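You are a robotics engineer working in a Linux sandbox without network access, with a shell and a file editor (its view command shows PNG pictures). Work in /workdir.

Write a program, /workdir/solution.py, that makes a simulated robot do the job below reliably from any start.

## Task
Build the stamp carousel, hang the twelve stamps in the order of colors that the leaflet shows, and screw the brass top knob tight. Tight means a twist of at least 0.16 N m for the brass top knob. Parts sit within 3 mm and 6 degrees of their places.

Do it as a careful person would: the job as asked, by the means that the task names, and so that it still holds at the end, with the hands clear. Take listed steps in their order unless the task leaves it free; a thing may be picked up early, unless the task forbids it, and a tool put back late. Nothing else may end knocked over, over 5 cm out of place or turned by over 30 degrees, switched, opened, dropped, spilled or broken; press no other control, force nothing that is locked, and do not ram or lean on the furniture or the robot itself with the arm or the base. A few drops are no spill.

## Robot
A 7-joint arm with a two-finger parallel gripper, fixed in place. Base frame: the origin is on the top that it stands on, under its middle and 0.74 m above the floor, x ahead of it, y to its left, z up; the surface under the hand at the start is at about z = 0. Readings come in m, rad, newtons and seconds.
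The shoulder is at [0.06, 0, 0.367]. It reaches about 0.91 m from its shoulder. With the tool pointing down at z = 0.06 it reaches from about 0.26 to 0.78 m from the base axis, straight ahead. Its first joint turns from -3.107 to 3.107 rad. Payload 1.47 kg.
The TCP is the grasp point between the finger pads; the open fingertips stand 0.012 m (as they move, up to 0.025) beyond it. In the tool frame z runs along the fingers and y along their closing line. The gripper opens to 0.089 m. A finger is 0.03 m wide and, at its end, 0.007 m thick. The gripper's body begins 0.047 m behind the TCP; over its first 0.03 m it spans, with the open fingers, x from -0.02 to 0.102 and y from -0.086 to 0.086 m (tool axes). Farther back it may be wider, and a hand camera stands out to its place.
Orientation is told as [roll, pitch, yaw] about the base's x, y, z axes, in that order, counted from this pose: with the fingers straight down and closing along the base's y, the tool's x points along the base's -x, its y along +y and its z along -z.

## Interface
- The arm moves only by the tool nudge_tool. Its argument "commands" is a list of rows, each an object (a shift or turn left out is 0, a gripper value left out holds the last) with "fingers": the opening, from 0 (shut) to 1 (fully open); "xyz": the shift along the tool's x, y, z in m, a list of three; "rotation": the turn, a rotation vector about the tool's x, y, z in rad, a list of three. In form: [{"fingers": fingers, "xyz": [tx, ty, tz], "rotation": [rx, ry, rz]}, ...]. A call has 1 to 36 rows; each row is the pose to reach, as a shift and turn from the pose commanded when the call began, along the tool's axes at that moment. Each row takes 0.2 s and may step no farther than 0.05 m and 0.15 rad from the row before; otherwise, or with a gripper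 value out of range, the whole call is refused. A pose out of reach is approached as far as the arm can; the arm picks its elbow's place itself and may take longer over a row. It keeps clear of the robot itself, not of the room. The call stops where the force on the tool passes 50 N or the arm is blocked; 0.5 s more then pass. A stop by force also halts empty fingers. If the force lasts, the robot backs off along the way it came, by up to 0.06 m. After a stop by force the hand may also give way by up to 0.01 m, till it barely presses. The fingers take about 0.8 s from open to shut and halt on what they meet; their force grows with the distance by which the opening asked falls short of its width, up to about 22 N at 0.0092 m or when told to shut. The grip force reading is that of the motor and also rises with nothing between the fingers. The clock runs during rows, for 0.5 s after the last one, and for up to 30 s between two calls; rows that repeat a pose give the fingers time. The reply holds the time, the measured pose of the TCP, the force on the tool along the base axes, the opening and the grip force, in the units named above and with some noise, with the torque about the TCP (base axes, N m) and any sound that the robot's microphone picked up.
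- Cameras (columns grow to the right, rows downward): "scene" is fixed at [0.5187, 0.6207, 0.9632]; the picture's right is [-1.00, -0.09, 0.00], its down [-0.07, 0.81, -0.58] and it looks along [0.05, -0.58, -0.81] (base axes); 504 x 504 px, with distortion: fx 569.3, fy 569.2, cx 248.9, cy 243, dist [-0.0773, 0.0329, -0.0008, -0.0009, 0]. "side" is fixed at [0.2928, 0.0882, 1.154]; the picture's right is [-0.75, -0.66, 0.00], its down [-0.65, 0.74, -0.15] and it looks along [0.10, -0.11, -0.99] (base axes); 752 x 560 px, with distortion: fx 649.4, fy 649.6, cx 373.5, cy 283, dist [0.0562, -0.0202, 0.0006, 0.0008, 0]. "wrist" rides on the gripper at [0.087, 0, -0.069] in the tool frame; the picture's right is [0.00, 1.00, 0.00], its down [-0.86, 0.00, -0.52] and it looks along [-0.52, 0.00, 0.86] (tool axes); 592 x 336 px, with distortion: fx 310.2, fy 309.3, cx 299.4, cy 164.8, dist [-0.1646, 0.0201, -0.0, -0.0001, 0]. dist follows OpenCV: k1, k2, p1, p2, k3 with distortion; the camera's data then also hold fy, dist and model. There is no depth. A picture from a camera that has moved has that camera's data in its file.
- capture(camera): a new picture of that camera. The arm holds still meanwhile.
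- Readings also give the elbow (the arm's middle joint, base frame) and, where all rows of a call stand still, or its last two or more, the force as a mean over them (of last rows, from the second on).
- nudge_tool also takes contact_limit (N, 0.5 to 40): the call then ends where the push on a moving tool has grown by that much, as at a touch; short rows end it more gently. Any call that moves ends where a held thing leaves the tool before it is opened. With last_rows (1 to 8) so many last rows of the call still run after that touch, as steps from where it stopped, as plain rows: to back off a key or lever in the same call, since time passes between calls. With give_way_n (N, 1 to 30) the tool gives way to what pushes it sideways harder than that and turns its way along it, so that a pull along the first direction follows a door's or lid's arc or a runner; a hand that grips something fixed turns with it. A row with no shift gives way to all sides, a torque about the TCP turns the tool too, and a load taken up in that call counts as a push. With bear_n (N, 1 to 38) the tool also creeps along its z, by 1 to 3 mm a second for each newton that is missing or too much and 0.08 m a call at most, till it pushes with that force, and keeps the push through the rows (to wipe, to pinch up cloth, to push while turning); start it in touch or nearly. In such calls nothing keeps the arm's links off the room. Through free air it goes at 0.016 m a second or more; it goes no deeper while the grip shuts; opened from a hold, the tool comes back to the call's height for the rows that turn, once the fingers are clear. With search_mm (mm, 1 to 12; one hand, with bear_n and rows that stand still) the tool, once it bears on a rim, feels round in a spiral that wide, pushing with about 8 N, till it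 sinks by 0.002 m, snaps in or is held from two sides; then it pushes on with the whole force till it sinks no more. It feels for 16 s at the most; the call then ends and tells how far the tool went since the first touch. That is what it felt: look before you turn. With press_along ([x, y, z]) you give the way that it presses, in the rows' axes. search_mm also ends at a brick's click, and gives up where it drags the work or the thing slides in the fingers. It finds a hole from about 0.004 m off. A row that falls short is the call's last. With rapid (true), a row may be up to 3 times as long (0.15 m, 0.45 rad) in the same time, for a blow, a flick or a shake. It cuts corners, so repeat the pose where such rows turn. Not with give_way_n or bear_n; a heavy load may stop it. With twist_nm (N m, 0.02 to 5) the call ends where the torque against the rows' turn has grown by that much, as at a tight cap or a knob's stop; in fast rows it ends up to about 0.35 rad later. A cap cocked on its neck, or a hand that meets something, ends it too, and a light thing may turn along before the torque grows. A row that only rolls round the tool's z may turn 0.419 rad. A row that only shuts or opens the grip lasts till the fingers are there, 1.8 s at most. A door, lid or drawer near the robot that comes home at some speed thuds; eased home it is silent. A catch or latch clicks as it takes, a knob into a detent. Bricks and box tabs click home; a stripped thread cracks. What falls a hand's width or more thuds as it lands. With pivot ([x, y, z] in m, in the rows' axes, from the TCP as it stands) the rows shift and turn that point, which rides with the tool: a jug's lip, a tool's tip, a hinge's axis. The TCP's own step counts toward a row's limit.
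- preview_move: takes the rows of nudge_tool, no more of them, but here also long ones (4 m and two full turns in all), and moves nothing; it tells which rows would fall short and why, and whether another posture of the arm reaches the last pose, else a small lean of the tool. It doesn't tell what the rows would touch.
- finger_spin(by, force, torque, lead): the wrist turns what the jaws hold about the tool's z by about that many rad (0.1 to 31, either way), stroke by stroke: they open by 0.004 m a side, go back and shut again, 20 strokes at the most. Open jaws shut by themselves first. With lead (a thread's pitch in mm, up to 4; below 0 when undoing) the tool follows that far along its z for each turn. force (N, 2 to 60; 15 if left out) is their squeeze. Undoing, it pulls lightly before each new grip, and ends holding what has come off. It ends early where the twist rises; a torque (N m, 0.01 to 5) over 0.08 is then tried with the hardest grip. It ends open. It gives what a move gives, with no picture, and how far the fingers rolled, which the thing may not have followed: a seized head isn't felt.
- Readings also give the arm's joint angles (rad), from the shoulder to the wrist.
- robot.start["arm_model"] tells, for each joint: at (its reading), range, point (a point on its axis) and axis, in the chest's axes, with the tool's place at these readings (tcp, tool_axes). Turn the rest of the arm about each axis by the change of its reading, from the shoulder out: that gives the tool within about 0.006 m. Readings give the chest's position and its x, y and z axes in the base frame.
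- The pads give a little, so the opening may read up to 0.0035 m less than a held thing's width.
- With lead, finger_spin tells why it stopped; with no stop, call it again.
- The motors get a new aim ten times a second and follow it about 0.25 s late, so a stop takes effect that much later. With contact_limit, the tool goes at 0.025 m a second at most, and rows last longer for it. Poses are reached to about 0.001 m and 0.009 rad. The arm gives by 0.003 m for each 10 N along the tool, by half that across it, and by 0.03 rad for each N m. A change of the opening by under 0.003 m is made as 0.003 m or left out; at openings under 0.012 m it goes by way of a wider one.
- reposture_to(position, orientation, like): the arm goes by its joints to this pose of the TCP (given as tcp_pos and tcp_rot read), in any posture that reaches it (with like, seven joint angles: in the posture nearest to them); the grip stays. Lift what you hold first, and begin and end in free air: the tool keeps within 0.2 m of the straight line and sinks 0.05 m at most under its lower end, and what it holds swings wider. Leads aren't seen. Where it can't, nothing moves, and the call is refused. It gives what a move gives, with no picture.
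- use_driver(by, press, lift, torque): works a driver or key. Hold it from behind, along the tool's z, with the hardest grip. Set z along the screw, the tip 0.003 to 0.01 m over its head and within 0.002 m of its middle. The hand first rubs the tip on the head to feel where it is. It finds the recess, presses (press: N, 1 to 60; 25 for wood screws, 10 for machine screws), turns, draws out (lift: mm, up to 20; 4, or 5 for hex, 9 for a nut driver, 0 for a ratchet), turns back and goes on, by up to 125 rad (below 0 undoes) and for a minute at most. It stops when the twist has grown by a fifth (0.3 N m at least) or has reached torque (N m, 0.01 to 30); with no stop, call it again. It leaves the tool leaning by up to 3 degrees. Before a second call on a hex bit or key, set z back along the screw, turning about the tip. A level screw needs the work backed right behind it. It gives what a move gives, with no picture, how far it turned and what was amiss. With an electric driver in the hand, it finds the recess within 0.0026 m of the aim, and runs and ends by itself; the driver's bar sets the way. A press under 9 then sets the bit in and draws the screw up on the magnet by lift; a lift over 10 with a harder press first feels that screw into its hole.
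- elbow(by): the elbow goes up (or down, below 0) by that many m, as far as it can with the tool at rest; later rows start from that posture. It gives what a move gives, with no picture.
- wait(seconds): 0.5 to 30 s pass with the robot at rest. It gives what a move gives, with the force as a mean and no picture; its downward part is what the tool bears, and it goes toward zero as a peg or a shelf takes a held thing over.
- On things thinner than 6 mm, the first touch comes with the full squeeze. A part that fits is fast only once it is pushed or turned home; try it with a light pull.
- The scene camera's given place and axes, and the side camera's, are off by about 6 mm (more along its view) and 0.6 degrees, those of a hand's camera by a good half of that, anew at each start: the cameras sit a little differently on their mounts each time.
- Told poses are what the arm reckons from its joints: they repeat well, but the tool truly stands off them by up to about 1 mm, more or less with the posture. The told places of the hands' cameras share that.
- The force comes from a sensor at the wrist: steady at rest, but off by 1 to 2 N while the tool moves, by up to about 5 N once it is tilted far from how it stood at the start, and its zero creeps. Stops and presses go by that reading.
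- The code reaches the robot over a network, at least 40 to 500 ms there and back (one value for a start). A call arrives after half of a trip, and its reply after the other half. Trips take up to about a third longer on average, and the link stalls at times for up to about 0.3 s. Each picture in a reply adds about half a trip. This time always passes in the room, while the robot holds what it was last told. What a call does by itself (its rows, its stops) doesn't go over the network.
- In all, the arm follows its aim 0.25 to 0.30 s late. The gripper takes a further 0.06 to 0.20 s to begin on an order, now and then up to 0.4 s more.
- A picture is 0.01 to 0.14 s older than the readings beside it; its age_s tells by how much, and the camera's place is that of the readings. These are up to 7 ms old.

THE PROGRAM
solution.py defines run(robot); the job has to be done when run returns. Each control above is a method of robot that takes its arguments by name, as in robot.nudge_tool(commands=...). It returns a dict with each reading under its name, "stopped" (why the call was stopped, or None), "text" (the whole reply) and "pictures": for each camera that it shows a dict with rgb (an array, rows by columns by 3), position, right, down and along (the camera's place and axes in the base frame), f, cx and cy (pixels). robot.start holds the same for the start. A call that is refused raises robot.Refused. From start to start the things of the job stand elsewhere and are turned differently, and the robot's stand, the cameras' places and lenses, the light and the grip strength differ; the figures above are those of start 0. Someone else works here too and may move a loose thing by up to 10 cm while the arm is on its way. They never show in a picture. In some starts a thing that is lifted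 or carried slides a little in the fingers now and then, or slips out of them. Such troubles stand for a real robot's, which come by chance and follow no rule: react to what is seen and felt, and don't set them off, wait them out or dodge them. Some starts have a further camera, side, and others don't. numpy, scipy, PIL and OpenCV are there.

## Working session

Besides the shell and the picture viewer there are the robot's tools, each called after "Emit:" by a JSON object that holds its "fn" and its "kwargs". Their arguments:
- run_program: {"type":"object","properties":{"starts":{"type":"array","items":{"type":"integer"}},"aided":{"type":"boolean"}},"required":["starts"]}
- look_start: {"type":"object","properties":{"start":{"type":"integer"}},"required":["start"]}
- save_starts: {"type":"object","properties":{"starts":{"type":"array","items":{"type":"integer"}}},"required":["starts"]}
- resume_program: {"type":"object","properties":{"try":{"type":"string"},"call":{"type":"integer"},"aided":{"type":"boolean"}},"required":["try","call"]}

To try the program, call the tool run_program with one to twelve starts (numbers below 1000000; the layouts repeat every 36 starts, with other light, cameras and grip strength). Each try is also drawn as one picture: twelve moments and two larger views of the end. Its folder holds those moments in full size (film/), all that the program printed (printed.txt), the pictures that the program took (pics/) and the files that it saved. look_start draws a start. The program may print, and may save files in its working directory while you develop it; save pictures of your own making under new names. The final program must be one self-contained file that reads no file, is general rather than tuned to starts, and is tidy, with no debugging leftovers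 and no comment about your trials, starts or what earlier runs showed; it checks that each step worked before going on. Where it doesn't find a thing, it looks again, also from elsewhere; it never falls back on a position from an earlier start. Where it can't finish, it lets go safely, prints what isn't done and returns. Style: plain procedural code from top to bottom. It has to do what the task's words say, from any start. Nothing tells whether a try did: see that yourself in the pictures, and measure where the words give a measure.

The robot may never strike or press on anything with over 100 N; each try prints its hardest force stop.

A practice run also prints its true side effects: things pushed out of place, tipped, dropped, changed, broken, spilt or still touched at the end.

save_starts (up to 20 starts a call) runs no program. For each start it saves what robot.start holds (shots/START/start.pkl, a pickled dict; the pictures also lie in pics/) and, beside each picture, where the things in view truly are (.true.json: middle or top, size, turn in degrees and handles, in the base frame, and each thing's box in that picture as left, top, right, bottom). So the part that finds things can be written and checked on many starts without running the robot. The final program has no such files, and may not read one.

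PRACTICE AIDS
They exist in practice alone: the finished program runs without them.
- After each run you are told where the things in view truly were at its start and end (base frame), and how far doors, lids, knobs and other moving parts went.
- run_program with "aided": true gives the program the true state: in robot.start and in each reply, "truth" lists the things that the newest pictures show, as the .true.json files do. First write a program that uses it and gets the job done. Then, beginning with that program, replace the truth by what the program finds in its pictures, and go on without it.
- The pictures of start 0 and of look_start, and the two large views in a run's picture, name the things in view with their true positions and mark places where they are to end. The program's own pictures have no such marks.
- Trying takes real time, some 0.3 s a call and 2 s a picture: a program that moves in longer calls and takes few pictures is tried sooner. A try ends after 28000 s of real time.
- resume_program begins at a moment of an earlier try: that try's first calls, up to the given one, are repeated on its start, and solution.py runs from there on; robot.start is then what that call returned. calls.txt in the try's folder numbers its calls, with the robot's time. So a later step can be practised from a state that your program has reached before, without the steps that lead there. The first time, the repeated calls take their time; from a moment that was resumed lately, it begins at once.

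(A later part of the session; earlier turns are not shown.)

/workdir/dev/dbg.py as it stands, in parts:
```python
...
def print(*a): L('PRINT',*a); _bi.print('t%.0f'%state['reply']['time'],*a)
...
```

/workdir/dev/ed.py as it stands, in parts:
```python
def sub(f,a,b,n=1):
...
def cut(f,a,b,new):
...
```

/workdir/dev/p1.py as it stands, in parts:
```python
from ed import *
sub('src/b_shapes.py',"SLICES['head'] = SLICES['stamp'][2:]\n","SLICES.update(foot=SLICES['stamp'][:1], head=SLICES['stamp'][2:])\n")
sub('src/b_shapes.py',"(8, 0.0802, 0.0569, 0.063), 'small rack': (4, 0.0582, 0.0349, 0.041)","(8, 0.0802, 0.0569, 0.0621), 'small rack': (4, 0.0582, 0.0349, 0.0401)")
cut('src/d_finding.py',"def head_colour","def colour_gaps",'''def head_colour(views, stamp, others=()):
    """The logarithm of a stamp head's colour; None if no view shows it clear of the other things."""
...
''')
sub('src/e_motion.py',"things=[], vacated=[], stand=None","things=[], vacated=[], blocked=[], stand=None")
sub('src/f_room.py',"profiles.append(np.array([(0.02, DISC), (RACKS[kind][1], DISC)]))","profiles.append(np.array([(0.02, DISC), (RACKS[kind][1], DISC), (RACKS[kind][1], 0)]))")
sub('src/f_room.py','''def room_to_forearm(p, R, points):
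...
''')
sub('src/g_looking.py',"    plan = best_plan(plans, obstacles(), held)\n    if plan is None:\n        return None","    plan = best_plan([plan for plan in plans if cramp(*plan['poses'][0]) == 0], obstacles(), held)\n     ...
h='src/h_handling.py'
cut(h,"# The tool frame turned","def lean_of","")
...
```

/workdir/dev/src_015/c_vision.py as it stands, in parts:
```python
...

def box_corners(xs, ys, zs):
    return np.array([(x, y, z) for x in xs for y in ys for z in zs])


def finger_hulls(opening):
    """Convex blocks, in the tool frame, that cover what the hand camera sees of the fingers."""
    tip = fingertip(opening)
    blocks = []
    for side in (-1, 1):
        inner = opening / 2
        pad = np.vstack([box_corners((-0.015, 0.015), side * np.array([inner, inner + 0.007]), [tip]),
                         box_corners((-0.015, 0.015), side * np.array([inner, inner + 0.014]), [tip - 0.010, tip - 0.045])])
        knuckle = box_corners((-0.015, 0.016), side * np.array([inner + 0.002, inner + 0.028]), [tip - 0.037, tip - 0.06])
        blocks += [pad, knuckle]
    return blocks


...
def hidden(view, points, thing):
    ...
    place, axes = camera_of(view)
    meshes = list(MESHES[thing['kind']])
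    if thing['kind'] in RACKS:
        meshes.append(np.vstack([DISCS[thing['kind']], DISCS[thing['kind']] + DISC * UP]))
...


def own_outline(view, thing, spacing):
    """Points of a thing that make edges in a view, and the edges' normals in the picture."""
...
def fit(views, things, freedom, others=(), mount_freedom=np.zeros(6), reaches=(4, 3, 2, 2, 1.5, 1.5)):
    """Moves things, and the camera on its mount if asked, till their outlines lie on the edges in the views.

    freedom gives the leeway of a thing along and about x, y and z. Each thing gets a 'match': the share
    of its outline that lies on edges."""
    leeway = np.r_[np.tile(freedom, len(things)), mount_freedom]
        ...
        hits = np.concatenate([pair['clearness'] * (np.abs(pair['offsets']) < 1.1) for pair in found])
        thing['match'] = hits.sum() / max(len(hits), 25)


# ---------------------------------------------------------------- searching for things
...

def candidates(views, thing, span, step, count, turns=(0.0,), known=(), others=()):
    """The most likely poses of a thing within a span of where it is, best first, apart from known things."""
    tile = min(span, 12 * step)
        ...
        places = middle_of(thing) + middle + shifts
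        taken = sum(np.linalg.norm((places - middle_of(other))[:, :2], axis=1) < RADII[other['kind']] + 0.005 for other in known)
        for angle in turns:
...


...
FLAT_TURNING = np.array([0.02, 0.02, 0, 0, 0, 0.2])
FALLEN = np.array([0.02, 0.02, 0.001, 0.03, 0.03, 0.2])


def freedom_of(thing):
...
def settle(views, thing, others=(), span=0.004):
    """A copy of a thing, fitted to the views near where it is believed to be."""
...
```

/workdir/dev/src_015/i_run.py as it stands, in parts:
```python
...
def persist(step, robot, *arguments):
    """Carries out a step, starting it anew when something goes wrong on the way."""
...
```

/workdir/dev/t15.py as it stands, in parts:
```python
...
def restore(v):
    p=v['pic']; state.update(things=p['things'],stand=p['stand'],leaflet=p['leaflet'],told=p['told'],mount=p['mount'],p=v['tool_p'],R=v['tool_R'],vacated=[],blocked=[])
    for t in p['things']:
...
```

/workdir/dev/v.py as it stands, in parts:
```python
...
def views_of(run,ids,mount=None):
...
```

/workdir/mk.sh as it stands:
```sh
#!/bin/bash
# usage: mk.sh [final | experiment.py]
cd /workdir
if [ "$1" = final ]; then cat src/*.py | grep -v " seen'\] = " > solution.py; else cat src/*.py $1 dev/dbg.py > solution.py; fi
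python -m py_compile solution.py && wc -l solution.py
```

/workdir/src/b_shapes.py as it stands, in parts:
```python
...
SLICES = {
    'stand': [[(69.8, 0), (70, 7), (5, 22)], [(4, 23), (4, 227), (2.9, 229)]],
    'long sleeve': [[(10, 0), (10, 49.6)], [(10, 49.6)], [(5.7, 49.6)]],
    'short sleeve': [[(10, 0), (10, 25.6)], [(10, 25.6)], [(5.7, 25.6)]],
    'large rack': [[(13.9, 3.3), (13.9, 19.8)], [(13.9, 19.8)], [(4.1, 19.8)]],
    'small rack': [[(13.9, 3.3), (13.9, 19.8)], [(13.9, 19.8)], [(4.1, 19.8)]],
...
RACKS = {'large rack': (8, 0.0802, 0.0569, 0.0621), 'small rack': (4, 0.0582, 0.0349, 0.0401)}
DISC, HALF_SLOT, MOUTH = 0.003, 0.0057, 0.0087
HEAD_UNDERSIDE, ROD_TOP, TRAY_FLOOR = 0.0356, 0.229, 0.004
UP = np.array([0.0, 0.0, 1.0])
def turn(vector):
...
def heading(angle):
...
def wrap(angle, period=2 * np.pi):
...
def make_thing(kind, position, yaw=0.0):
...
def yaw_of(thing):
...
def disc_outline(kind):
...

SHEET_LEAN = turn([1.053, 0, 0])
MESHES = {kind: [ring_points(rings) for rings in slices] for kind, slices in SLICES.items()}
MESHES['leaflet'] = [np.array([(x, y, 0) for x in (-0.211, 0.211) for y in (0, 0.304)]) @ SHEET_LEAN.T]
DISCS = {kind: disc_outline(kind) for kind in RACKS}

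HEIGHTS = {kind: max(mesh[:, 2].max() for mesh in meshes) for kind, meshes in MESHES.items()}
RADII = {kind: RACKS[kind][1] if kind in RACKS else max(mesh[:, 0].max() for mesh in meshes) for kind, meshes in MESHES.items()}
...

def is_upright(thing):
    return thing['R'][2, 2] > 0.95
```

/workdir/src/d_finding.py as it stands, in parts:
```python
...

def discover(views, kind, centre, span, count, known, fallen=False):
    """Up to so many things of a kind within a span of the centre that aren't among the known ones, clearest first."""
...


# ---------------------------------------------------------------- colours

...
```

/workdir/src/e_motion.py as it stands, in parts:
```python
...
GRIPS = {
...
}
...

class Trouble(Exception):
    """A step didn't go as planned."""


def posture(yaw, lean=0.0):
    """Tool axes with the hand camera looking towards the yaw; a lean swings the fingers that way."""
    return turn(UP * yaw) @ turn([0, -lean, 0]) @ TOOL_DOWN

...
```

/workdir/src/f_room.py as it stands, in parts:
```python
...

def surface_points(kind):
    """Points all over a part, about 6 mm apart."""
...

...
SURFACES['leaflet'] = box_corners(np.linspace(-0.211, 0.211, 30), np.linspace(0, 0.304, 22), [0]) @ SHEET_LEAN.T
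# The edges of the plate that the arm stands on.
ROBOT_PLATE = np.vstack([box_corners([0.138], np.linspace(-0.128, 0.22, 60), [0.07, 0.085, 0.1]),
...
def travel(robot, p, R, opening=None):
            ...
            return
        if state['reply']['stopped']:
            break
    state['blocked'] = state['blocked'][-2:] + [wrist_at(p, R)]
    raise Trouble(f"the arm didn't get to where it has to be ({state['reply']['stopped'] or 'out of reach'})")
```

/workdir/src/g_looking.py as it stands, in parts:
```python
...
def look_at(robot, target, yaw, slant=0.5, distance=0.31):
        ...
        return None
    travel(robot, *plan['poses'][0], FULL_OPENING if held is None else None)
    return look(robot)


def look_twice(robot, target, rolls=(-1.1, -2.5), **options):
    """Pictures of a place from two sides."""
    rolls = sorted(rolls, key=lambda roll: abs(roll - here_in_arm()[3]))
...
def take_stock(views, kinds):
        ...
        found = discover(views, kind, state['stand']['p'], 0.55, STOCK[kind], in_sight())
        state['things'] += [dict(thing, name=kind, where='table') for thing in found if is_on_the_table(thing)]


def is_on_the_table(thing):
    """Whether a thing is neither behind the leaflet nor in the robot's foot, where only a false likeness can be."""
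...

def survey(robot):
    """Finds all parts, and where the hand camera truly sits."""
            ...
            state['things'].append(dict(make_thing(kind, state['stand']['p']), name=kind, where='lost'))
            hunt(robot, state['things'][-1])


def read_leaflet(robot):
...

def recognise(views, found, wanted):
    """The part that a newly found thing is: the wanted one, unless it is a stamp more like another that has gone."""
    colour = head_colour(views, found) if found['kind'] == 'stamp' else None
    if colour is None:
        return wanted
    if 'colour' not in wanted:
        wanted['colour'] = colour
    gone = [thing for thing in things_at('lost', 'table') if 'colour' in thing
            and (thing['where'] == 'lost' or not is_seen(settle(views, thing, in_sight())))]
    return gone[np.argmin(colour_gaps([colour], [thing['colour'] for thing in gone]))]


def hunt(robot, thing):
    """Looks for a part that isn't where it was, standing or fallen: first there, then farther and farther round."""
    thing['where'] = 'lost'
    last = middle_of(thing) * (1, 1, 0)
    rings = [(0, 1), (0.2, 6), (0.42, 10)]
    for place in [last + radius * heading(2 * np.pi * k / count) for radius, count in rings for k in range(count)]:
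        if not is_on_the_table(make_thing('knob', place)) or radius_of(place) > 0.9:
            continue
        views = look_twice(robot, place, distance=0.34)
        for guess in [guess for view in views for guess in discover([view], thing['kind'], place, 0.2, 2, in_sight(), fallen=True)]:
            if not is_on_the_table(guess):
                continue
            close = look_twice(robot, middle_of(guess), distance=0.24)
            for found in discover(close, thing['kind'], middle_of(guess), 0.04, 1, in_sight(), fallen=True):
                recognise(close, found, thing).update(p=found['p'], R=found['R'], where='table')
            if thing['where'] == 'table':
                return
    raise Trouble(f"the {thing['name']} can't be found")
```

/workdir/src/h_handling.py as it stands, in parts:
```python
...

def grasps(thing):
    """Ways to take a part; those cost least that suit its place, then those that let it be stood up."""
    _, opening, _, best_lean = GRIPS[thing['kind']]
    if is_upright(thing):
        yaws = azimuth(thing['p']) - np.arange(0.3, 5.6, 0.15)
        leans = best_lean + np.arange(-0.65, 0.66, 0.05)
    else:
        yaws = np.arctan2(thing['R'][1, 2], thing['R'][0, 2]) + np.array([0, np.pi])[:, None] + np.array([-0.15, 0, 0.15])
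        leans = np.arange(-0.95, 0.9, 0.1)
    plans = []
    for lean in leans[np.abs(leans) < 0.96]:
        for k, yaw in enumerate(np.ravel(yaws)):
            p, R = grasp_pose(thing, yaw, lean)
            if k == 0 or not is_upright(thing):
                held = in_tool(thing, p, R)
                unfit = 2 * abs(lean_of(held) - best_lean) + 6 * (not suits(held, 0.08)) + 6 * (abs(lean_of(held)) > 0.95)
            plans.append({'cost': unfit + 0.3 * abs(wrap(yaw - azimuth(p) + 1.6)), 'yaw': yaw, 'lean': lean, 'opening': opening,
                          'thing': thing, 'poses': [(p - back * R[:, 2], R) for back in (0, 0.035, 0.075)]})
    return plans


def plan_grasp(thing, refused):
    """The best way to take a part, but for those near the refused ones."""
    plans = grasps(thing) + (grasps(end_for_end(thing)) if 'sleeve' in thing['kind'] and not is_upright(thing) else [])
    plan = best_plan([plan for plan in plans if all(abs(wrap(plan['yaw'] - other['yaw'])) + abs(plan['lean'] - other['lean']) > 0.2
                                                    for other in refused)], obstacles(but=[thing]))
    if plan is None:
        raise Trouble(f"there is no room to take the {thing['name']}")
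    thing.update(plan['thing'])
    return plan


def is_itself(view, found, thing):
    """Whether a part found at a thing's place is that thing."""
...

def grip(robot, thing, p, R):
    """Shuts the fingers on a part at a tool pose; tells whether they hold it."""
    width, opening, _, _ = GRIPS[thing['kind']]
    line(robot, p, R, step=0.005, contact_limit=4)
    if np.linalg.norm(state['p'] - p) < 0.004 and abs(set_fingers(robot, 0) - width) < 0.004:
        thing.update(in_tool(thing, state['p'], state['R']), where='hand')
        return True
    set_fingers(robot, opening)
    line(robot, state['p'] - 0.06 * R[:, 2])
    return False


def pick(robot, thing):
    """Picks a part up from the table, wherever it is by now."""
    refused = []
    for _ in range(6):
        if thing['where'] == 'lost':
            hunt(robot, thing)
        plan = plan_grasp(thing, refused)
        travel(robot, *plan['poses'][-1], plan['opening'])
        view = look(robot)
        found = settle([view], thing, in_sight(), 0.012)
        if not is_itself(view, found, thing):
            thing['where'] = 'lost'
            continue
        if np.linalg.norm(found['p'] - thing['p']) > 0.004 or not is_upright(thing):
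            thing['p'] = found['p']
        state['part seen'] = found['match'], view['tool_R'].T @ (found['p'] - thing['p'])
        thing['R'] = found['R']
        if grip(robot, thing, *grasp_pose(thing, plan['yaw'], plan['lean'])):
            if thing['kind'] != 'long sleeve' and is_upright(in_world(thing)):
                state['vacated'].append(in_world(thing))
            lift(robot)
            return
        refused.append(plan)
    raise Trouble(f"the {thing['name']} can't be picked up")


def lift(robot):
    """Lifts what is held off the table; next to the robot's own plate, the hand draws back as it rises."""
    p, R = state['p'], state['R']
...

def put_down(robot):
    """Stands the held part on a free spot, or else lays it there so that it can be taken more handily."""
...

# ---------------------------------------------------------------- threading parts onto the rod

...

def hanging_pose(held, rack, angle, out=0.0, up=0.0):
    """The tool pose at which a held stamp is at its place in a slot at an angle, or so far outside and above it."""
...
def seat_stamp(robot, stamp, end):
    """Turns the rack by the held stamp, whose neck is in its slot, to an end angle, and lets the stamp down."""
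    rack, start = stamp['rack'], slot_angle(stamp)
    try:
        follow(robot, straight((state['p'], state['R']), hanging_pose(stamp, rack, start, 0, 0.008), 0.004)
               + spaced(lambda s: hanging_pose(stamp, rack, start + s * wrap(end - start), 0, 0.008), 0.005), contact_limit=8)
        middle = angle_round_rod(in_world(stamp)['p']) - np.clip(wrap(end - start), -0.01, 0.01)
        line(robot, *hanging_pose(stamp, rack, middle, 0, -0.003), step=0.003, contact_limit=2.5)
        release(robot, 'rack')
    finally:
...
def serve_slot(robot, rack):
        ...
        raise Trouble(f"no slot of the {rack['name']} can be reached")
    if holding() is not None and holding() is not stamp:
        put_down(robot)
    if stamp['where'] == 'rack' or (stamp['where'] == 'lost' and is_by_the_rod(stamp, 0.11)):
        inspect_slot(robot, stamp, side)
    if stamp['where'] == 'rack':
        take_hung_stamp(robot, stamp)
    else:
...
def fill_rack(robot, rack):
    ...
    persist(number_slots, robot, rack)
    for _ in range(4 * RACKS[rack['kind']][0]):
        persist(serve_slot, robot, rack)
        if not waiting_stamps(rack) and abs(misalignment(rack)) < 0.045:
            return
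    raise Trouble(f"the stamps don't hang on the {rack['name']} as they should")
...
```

View /workdir/view/a.png

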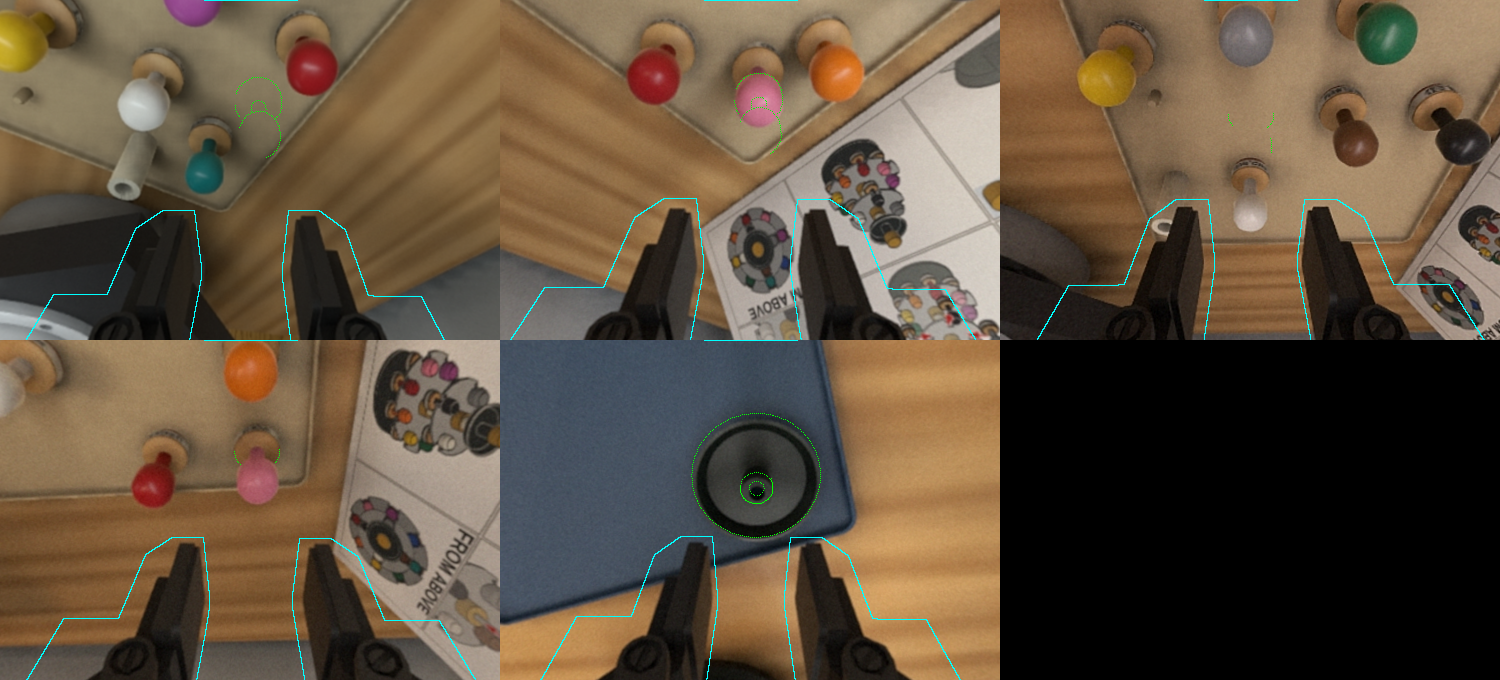

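```bash
cd /workdir; cp -r src dev/src_016; cd dev; cat > p2.py <<'E'
from ed import *
b='src/b_shapes.py'
cut('src/f_room.py',"def surface_points","# The edges of the plate","")
sub(b,"""HEIGHTS = {""","""PROFILES = {kind: [np.array(rings) / 1000 for rings in slices] for kind, slices in SLICES.items()}
for rack_kind, rack_size in RACKS.items():
    PROFILES[rack_kind].append(np.array([(rack_size[1], 0), (rack_size[1], DISC), (0.02, DISC)]))
SURFACES = {kind: surface_points(profiles) for kind, profiles in PROFILES.items()}
SURFACES['leaflet'] = box_corners(np.linspace(-0.211, 0.211, 30), np.linspace(0, 0.304, 22), [0]) @ SHEET_LEAN.T
HEIGHTS = {""")
sub(b,"SHEET_LEAN = turn",'''def box_corners(xs, ys, zs):
    return np.array([(x, y, z) for x in xs for y in ys for z in zs])


def surface_points(profiles):
    """Points all over a round part, about 8 mm apart."""
    points = []
    for profile in profiles:
        for lower, upper in zip(profile, profile[1:]):
            for r, z in np.linspace(lower, upper, int(np.linalg.norm(upper - lower) / 0.008) + 2):
                points += [r * heading(a) + z * UP for a in np.linspace(0, 2 * np.pi, int(r / 0.0014) + 4, endpoint=False)]
    return np.array(points)


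SHEET_LEAN = turn''')
sub(b,"DISCS = {kind: disc_outline(kind) for kind in RACKS}\n\n","DISCS = {kind: disc_outline(kind) for kind in RACKS}\n")
cut(b,"def is_upright",None,'''def is_upright(thing):
    return thing['R'][2, 2] > 0.93


def gap_across(first, second):
    """The level distance between the middles of two things."""
    return np.linalg.norm((middle_of(first) - middle_of(second))[:2])


def runs_into(thing, other):
    """Whether the core of a thing lies partly inside another thing."""
    own = (thing['p'] + (SURFACES[thing['kind']] * (0.5, 0.5, 1)) @ thing['R'].T - other['p']) @ other['R']
    return any((np.hypot(own[:, 0], own[:, 1]) < np.interp(own[:, 2] + 0.002, profile[:, 1], profile[:, 0], 0, 0) - 0.002).any()
               for profile in PROFILES[other['kind']])
''')
c='src/c_vision.py'
cut(c,"def box_corners","def finger_hulls","")
sub(c,"    meshes = list(MESHES[thing['kind']])\n","    meshes = MESHES['stand'][1:] if thing['kind'] == 'stand' else list(MESHES[thing['kind']])\n")
sub(c,"taken = sum(np.linalg.norm((places - middle_of(other))[:, :2], axis=1) < RADII[other['kind']] + 0.005 for other in known)",
      "taken = sum(np.linalg.norm((places - middle_of(other))[:, :2], axis=1) < min(RADII[other['kind']], berth) for other in known)")
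sub(c,"turns=(0.0,), known=(), others=()):\n    \"\"\"The most likely poses of a thing within a span of where it is, best first, apart from known things.","turns=(0.0,), known=(), others=(), berth=1.0):\n    \"\"\"The most likely poses of a thing within a span of where it is, best first; not on known things, or within the berth of their middles.")
sub(c,"FALLEN = np.array([0.02, 0.02, 0.001, 0.03, 0.03, 0.2])\n","FALLEN = np.array([0.02, 0.02, 0.0003, 0.01, 0.01, 0.2])\nANYHOW = np.array([0.01, 0.01, 0.01, 0.1, 0.1, 0.2])\n")
d='src/d_finding.py'
cut(d,"def discover","# ---------------------------------------------------------------- colours",'''def turns_of(thing):
    if abs(thing['R'][2, 2]) < 0.5:
        return np.arange(0, 2 * np.pi, np.pi / 12)
    return np.arange(0, pitch_of(thing['kind']), 0.13) if thing['kind'] in RACKS else (0.0,)


def grid_step(kind):
    return 0.006 if RADII[kind] > 0.05 else 0.004


def discover(views, kind, centre, span, count, known):
    """Up to so many parts of a kind that stand on the trays within a span of the centre, apart from known things."""
    guess = make_thing(kind, [centre[0], centre[1], TRAY_FLOOR])
    found = candidates(views, guess, span, grid_step(kind), count + 4, turns_of(guess), known)
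    for thing in found:
        fit(views, [thing], freedom_of(thing), known)
    accepted = []
    for thing in sorted(filter(is_seen, found), key=lambda t: -t['match'] - t['score']):
        if all(gap_across(thing, other) > 0.8 * (RADII[kind] + RADII[other['kind']]) for other in accepted + list(known)):
            accepted.append(thing)
    return accepted[:count]


def ways_to_rest(kind, place):
    """A part as it may have come to rest at a place."""
    ways = [make_thing(kind, place)]
    if kind in ON_ITS_SIDE:
        tilt, height = ON_ITS_SIDE[kind]
        R = turn([0, tilt, 0])
        ways.append({'kind': kind, 'p': place + height * UP - HEIGHTS[kind] / 2 * R[0, 2] * heading(0), 'R': R})
    if kind == 'knob':
        ways.append({'kind': kind, 'p': place + HEIGHTS[kind] * UP, 'R': turn([0, np.pi, 0])})
    return ways


def spot_strays(view, kind, centre, known):
    """The places where one view seems to show a stray part of a kind, in any way to rest, clearest first."""
    found = []
    for guess in ways_to_rest(kind, np.array([centre[0], centre[1], TRAY_FLOOR])):
        found += candidates([view], guess, 0.2, grid_step(kind), 8, turns_of(guess), known, berth=0.012)
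    for thing in found:
        fit([view], [thing], np.maximum(freedom_of(thing), (0, 0, 0.001, 0.03, 0.03, 0)), known)
    return sorted((thing for thing in found if thing['match'] > 0.8 * LEAST_MATCH[kind] and thing['shown'] > 0.4), key=lambda t: -t['match'])


def pin_down(views, guess, known):
    """The stray part that two near views show by a guess, however high and slanted it rests; None if they show none."""
    kind, found = guess['kind'], []
    for floor in (0.002, 0.012, 0.024):
        for way in ways_to_rest(kind, middle_of(guess) * (1, 1, 0) + floor * UP):
            found += candidates(views, way, 0.036, grid_step(kind) * 0.75, 2, turns_of(way), known, berth=0.012)
    for thing in found:
        fit(views, [thing], ANYHOW, known, reaches=(6, 5, 4, 3, 2, 2, 1.5, 1.5))
    found = [thing for thing in found if is_seen(thing) and thing['shown'] > 0.4 and not any(runs_into(thing, other) for other in known)
             and (thing['p'][2] + SURFACES[kind] @ thing['R'][2]).min() > -0.004]
    best = max(found, key=lambda thing: thing['match'] * thing['shown'] ** 0.5, default=None)
    if best is not None and best['R'][2, 2] > 0.999:
        best['R'] = turn(UP * yaw_of(best))
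        fit(views, [best], freedom_of(best) + (0, 0, 0.003, 0, 0, 0), known, reaches=(2, 1.5, 1.5))
    return best


''')
sub(c,"""        thing['match'] = hits.sum() / max(len(hits), 25)
""","""        thing['match'] = hits.sum() / max(len(hits), 25)
        thing['shown'] = len(hits) / max(sum(len(own_outline(view, thing, 2.0)[0]) for view in views), 1)
""")
sub(c,"""Each thing gets a 'match': the share
    of its outline that lies on edges.""","""Each thing gets 'shown', the share of
    its outline that is in view, and 'match', the share of that which lies on edges.""")
sub('src/e_motion.py','''class Trouble(Exception):
    """A step didn't go as planned."""
''','''class Trouble(Exception):
    """A step didn't go as planned."""


class OutOfReach(Trouble):
    """The arm can't take a pose."""
''')
sub('src/e_motion.py',"vacated=[], ","homes=[], ")
sub('src/f_room.py','''    raise Trouble(f"the arm didn't get to where it has to be ({state['reply']['stopped'] or 'out of reach'})")
''','''    if state['reply']['stopped']:
        raise Trouble(f"the arm was stopped on its way: {state['reply']['stopped']}")
    raise OutOfReach("the arm can't get to where it has to be")
''')
g='src/g_looking.py'
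sub(g,'''    travel(robot, *plan['poses'][0], FULL_OPENING if held is None else None)
    return look(robot)
''','''    try:
        travel(robot, *plan['poses'][0], FULL_OPENING if held is None else None)
    except OutOfReach:
        return None
    return look(robot)
''')
sub(g,"for thing in found if is_on_the_table(thing)]","for thing in found if is_on_the_table(thing['p'])]")
cut(g,"def is_on_the_table","def survey",'''def is_on_the_table(place, overhang=0.15):
    """Whether a place lies between the leaflet and the robot, give or take an overhang, and not in the robot's foot."""
    leaflet = state['leaflet']
    x, y, _ = (place - leaflet['p']) @ leaflet['R']
    front = (ARM_AXIS - leaflet['p']) @ leaflet['R'][:, 1]
    return front - overhang < y < (0 if abs(x) < 0.2 else 0.17) and radius_of(place) > 0.11


''')
sub(g,"""            hunt(robot, state['things'][-1])
""","""            hunt(robot, state['things'][-1])
    state['homes'] = [dict(thing) for thing in state['things']]
""")
cut(g,"def recognise",None,'''def recognise(views, found, wanted):
    """The part that a stray is: the wanted one or, by its colour, another stamp that has gone; None if it is like none."""
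    if found['kind'] != 'stamp':
        return wanted
    colour = head_colour(views, found, in_sight())
    if colour is None:
        return None
    wanted.setdefault('colour', colour)
    gone = [thing for thing in things_at('lost', 'table') if 'colour' in thing
            and (thing['where'] == 'lost' or not is_seen(settle(views, thing, in_sight())))]
    gaps = colour_gaps([colour], [thing['colour'] for thing in gone])[0]
    state['colour seen'] = gaps.min(), gone[np.argmin(gaps)]['name']
    return gone[np.argmin(gaps)] if gaps.min() < 0.45 else None


def hunt(robot, thing):
    """Looks for a part that isn't where it was, standing or fallen: first there, then farther and farther round."""
    thing['where'] = 'lost'
    last, tried = middle_of(thing) * (1, 1, 0), []
    rings = [(0, 1), (0.2, 6), (0.42, 10), (0.65, 14)]
    for place in [last + radius * heading(2 * np.pi * k / count) for radius, count in rings for k in range(count)]:
        if np.any(place != last) and not (is_on_the_table(place, 0.05) and radius_of(place) < 0.9):
            continue
        guesses = [guess for view in look_twice(robot, place, distance=0.34) for guess in spot_strays(view, thing['kind'], place, in_sight())]
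        for guess in sorted(guesses, key=lambda guess: -guess['match'])[:4]:
            if not is_on_the_table(guess['p']) or sum(gap_across(guess, other) < 0.02 for other in tried) >= 1 + is_seen(guess):
                continue
            close = look_twice(robot, middle_of(guess), ((-1.1, -2.5), (-0.4, -3.4))[len(tried) % 2], distance=0.24)
            tried.append(guess)
            found = pin_down(close, guess, in_sight()) if len(close) == 2 else None
            state['stray %d seen' % len(tried)] = (guess, guess['match']) + (() if found is None else (found, found['match'], found['R'][:, 2]))
            owner = None if found is None else recognise(close, found, thing)
            if owner is not None:
                owner.update(p=found['p'], R=found['R'], where='table')
            if owner is thing:
                return
    raise Trouble(f"the {thing['name']} can't be found")
''')
h='src/h_handling.py'
cut(h,"def grasps(thing)","def is_itself",'''def grasps(thing):
    """Ways to take a part; those cost least that suit its place, then those that let it be stood up."""
    width, opening, _, best_lean = GRIPS[thing['kind']]
    yaws, leans = azimuth(thing['p']) - np.arange(0.3, 5.6, 0.15), best_lean + np.arange(-0.65, 0.66, 0.05)
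    if not is_upright(thing):
        leans, opening = np.arange(-0.95, 0.9, 0.1), width + 0.012
    if abs(thing['R'][2, 2]) < 0.93:
        yaws = np.arctan2(thing['R'][1, 2], thing['R'][0, 2]) + np.array([0, np.pi])[:, None] + np.array([-0.2, 0, 0.2])
    plans = []
    for lean in leans[np.abs(leans) < 0.96]:
        for k, yaw in enumerate(np.ravel(yaws)):
            p, R = grasp_pose(thing, yaw, lean)
            if k == 0 or thing['R'][2, 2] < 0.9999:
                held = in_tool(thing, p, R)
                unfit = (2 * abs(lean_of(held) - best_lean) + 6 * (not suits(held, 0.08)) + 6 * (abs(lean_of(held)) > 0.95)
                         + 5 * abs(thing['R'][:, 2] @ R[:, 1]))
            plans.append({'cost': unfit + 0.3 * abs(wrap(yaw - azimuth(p) + 1.6)), 'yaw': yaw, 'lean': lean, 'opening': opening,
                          'thing': thing, 'poses': [(p - back * R[:, 2], R) for back in (0, 0.035, 0.075)]})
    return plans


def plan_grasp(thing, refused=()):
    """The best way to take a part, but for those near the refused ones; None if there is no room for any."""
    plans = grasps(thing) + (grasps(end_for_end(thing)) if 'sleeve' in thing['kind'] and not is_upright(thing) else [])
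    plan = best_plan([plan for plan in plans if all(abs(wrap(plan['yaw'] - other['yaw'])) + abs(plan['lean'] - other['lean']) > 0.25
                                                    for other in refused)], obstacles(but=[thing]))
    if plan is not None:
        thing.update(plan['thing'])
    return plan


''')
cut(h,"def grip(robot","def lift(",'''def grip(robot, thing, p, R):
    """Shuts the fingers on a part at a tool pose; tells whether they hold it."""
    width, opening = GRIPS[thing['kind']][0], state['reply']['gripper_width']
    line(robot, p, R, step=0.005, contact_limit=4)
    # Beside a fallen part, a finger may land on a tray's rim and still reach below the part's middle.
    if np.linalg.norm(state['p'] - p) < (0.004 if is_upright(thing) else 0.008) and abs(set_fingers(robot, 0) - width) < 0.004:
        thing.update(in_tool(thing, state['p'], state['R']), where='hand')
        return True
    set_fingers(robot, opening)
    line(robot, state['p'] - 0.06 * R[:, 2])
    return False


def pick(robot, thing):
    """Picks a part up from the table, wherever it is by now; tells whether there was room for that."""
    refused = []
    for _ in range(6):
        before, sought = dict(thing), thing['where'] == 'lost'
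        if sought:
            hunt(robot, thing)
        plan = plan_grasp(thing, refused)
        if plan is None:
            return False
        travel(robot, *plan['poses'][-1], plan['opening'])
        view = look(robot)
        found = settle([view], thing, in_sight(), 0.012)
        state['part seen'] = found['match'], view['tool_R'].T @ (found['p'] - thing['p'])
        if is_itself(view, found, thing):
            if gap_across(found, thing) > 0.004 or thing['kind'] in RACKS and not is_upright(found):
                thing.update(p=found['p'], R=found['R'])
        elif not (sought and gap_across(before, thing) < 0.004):
            thing['where'] = 'lost'
            continue
        if grip(robot, thing, *grasp_pose(thing, plan['yaw'], plan['lean'])):
            lift(robot)
            return True
        refused.append(plan)
        thing['where'] = 'lost'
    raise Trouble(f"the {thing['name']} can't be picked up")


''')
sub(h,"if gap_across(found, thing) > 0.004 or thing['kind'] in RACKS and not is_upright(found):\n                thing.update(p=found['p'], R=found['R'])",
      "thing.update(R=found['R'], p=thing['p'] if is_upright(thing) and gap_across(found, thing) < 0.004 else found['p'])")
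cut(h,"def put_down","# ---------------------------------------------------------------- threading",'''def flat_spots(size):
    """Places with level ground for a part of a size: where the racks lay, and the bare table round the stand."""
    spots = []
    for home in state['homes']:
        spare = RADII[home['kind']] - size
        if home['kind'] in RACKS and spare >= 0:
            spots += [home['p'] + spare * heading(azimuth(home['p']) + np.pi + aside) for aside in (-1.6, -0.5, 0.5, 1.6)]
    for radius in (0.13 + size, 0.19 + size):
        for angle in np.arange(0, 2 * np.pi, 0.3):
            spot = state['stand']['p'] * (1, 1, 0) + radius * heading(angle)
            if is_on_the_table(spot, 0) and all(np.linalg.norm(spot - home['p']) > RADII[home['kind']] + size + 0.05 for home in state['homes']):
                spots.append(spot)
    return spots


def put_down(robot):
    """Stands the held part on a free spot, or else lays it there so that it can be taken more handily."""
    held, points = holding(), obstacles()
    upright, size, plans = lean_of(held), max(RADII[held['kind']], HEIGHTS[held['kind']] / 2), []
    leans = [upright] + [upright - np.sign(upright) * ON_ITS_SIDE[kind][0] for kind in ON_ITS_SIDE if kind == held['kind']]
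    for spot in flat_spots(size):
        gap = np.linalg.norm((points - spot)[:, :2], axis=1).min() - size
        for roll in np.arange(0.4, 5.6, 0.3) if gap > 0.02 else ():
            yaw = azimuth(spot) - roll
            for lean in [lean for lean in leans if abs(lean) < 1.05]:
                p, R = resting_pose(held, spot, yaw, lean)
                poses = [(p, R), (p + 0.03 * UP, R), (p - 0.06 * R[:, 2], R)]
                if lean != upright:
                    steep = posture(yaw + np.pi * (upright < 0), -0.95)
                    poses += [(spot + 0.015 * UP - back * steep[:, 2], steep) for back in (0.02, 0.095)]
                plans.append({'cost': 0.1 / min(gap, 0.07) + 4 * abs(radius_of(spot) - 0.42) + 0.3 * abs(roll - 1.6) + 8 * (lean != upright),
                              'opening': GRIPS[held['kind']][1], 'poses': poses})
    plan = best_plan(plans, points)
    if plan is None:
        raise Trouble(f"there is no room to put the {held['name']} down")
    p, R = plan['poses'][0]
    travel(robot, p + 0.03 * UP, R)
    line(robot, p - 0.012 * UP, R, step=0.004, contact_limit=2.5)
    height = p[2] + R[2] @ held['p']
    release(robot, 'table')
    held['p'][2] = height
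    if is_upright(held):
        held['R'] = turn(UP * yaw_of(held))


def part_in_the_way(thing):
    """The loose part nearest to a thing that there is room to take."""
    grip_place = dict(thing, p=thing['p'] + 0.3 * HEIGHTS[thing['kind']] * thing['R'][:, 2])
    for other in sorted(things_at('table'), key=lambda other: gap_across(other, grip_place) - RADII[other['kind']]):
        if other is not thing and gap_across(other, grip_place) < 0.1 + RADII[other['kind']] and plan_grasp(other) is not None:
            return other
    raise Trouble(f"there is no room to take the {thing['name']}")


def fetch(robot, thing):
    """Gets a part into the fingers as its place needs it, setting aside what is in the way and taking a new grip if need be."""
    for _ in range(9):
        if thing['where'] == 'hand' and suits(thing):
            return
        if holding() is not None:
            put_down(robot)
        if not pick(robot, thing):
            pick(robot, part_in_the_way(thing))
    raise Trouble(f"the {thing['name']} can't be gripped as its place needs")


''')
sub(h,"""    if holding() is not None and holding() is not stamp:
        put_down(robot)
    if stamp['where'] == 'rack' or (stamp['where'] == 'lost' and is_by_the_rod(stamp, 0.11)):
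""","""    if stamp['where'] == 'rack' or (stamp['where'] == 'lost' and is_by_the_rod(stamp, 0.11)):
        if holding() is not None:
            put_down(robot)
""")
cut(h,"    rack, start = stamp['rack'], slot_angle(stamp)\n    try:","        release(robot, 'rack')",'''    rack, start = stamp['rack'], slot_angle(stamp)
    play = np.sign(wrap(end - start)) * NECK_PLAY / RACKS[rack['kind']][3]
    try:
        follow(robot, straight((state['p'], state['R']), hanging_pose(stamp, rack, start, 0, 0.008), 0.004)
               + spaced(lambda s: hanging_pose(stamp, rack, start + s * (wrap(end - start) + play), 0, 0.008), 0.005), contact_limit=8)
        line(robot, *hanging_pose(stamp, rack, angle_round_rod(in_world(stamp)['p']) - play, 0, -0.003), step=0.003, contact_limit=2.5)
''')
sub(h,"def hanging_pose(",'''# How far a stamp's neck moves sideways in its slot before it takes the rack along.
NECK_PLAY = 0.0012


def hanging_pose(''')
sub(h,"""    for _ in range(4 * RACKS[rack['kind']][0]):
        persist(serve_slot, robot, rack)
        if not waiting_stamps(rack) and abs(misalignment(rack)) < 0.045:
""","""    for round_number in range(4 * RACKS[rack['kind']][0]):
        persist(serve_slot, robot, rack)
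        if not waiting_stamps(rack) and abs(misalignment(rack)) < 0.035 + 0.002 * round_number:
""")
E
python p2.py; cd ..; sed -i 's/vacated=\[\]/homes=[]/' dev/t15.py; ./mk.sh; python dev/names.py
cat > dev/t34.py <<'E'
from t15 import *
def show(t): return None if t is None else '%s ax%s m%.2f s%.2f'%(middle_of(t).round(4),t['R'][:,2].round(2),t['match'],t['shown'])
for run,kind,wide,close in (('016_start50','stamp',(22,23,24,25),(28,29)),('013_start1','long sleeve',(14,15,16,17),(18,19)),('016_start53','stamp',(41,42),(43,44)),('016_start55','dish',(96,97),(98,99))):
    G=[]
    for v in views_of(run,wide):
        restore(v); lost=things_at('lost')[0]; t0=time.time(); g=spot_strays(v,kind,middle_of(lost),in_sight()); G+=g
        print(run,v['pic']['tag'],'%.1fs'%(time.time()-t0),[show(t) for t in g[:3]])
    vs=views_of(run,close); t0=time.time(); g=max(G,key=lambda t:t['match']); f=pin_down(vs,g,in_sight()); print('  PIN',show(f),'%.1fs'%(time.time()-t0))
    if f is not None:
        o=recognise(vs,f,lost); print('  ',o['name'],state.get('colour seen')); o.update(p=f['p'],R=f['R'],where='table'); t0=time.time(); pl=plan_grasp(o)
        print('  ',pl and {k:round(x,3) for k,x in pl.items() if k not in('poses','thing')},'%.1fs'%(time.time()-t0), pl is None and part_in_the_way(o)['p'])
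E
cd dev; python t34.py
```

```text
1863 solution.py
undefined set()
unused set()
016_start50 hunt 1.2s ['[ 0.243  -0.1891  0.0164] ax[ 0.93 -0.34 -0.11] m0.80 s0.92', '[ 0.2847 -0.3491  0.0316] ax[-0.03  0.03  1.  ] m0.56 s0.56', '[ 0.2604 -0.176   0.0161] ax[ 0.27  0.95 -0.13] m0.48 s0.51']
016_start50 hunt 1.2s ['[ 0.2454 -0.1907  0.0169] ax[ 0.92 -0.38 -0.1 ] m0.64 s0.61']
016_start50 hunt 1.1s ['[ 0.244  -0.1892  0.0167] ax[ 0.94 -0.33 -0.09] m0.71 s0.74', '[ 0.2644 -0.2448  0.0168] ax[-0.97  0.23 -0.1 ] m0.47 s0.60']
016_start50 hunt 1.3s []
  PIN [ 0.2442 -0.1891  0.0174] ax[ 0.95 -0.32 -0.05] m0.76 s0.86 1.0s
   stamp for slot 5 of the large rack (np.float64(0.10793847082520791), 'stamp for slot 5 of the large rack')
   None 0.2s [ 0.2327 -0.2092  0.004 ]
013_start1 is_on_its_seat 1.1s ['[ 0.519  -0.1396  0.0128] ax[-0.19  0.98 -0.02] m0.79 s1.00', '[ 0.2797 -0.373   0.0139] ax[-0.03 -1.    0.  ] m0.54 s0.83', '[ 0.2303 -0.316   0.0288] ax[0.   0.01 1.  ] m0.49 s0.69']
013_start1 hunt 1.0s ['[ 0.5189 -0.1393  0.0131] ax[-0.19  0.98 -0.02] m0.73 s0.99', '[ 0.2795 -0.3082  0.014 ] ax[-0.01 -1.    0.  ] m0.60 s0.53']
013_start1 hunt 0.9s ['[ 0.5956 -0.3659  0.0288] ax[ 0.   -0.02  1.  ] m0.50 s0.80']
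013_start1 hunt 0.9s ['[ 0.5167 -0.1289  0.0126] ax[ 0.19 -0.98 -0.02] m0.66 s1.00']
  PIN [ 0.5183 -0.136   0.0095] ax[-0.19  0.98  0.01] m0.92 s1.00 0.7s
   long sleeve (np.float64(0.10793847082520791), 'stamp for slot 5 of the large rack')
   {'cost': np.float64(0.956), 'yaw': np.float64(1.761), 'lean': np.float64(-0.85), 'opening': 0.032, 'room': np.float64(0.02)} 0.0s False
016_start53 hunt 1.1s ['[0.328  0.0014 0.0314] ax[ 0.01 -0.    1.  ] m0.77 s1.00', '[ 0.4113 -0.3062  0.0314] ax[0.03 0.03 1.  ] m0.47 s0.99']
016_start53 hunt 1.1s ['[0.3287 0.0009 0.0312] ax[-0.01 -0.01  1.  ] m0.89 s1.00', '[ 0.5492 -0.1496  0.0167] ax[ 0.69  0.72 -0.1 ] m0.60 s0.51', '[ 0.4179 -0.3117  0.0316] ax[-0.02  0.01  1.  ] m0.46 s1.00']
  PIN [0.3282 0.0011 0.0312] ax[0. 0. 1.] m0.78 s1.00 1.0s
   stamp for slot 3 of the large rack (np.float64(0.038413658682154656), 'stamp for slot 3 of the large rack')
   {'cost': np.float64(0.118), 'yaw': np.float64(-1.196), 'lean': np.float64(0.2), 'opening': 0.04, 'room': np.float64(0.031)} 0.1s False
016_start55 hunt 0.4s ['[ 0.6425 -0.4543  0.0166] ax[ 0.01 -0.04  1.  ] m0.69 s1.00', '[ 0.4636 -0.4022  0.0174] ax[-0.05  0.01  1.  ] m0.35 s0.65', '[ 0.6304 -0.4378  0.0183] ax[-0.03  0.04  1.  ] m0.34 s1.00']
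016_start55 hunt 0.4s ['[ 0.6424 -0.4558  0.0146] ax[-0.02 -0.09  1.  ] m0.59 s1.00']
  PIN [ 0.6472 -0.44    0.0313] ax[-0.11 -0.    0.99] m0.44 s1.00 0.6s
   dish (np.float64(0.038413658682154656), 'stamp for slot 3 of the large rack')
   {'cost': np.float64(0.367), 'yaw': np.float64(-3.042), 'lean': np.float64(-0.15), 'opening': 0.034, 'room': np.float64(0.047)} 0.4s False
```

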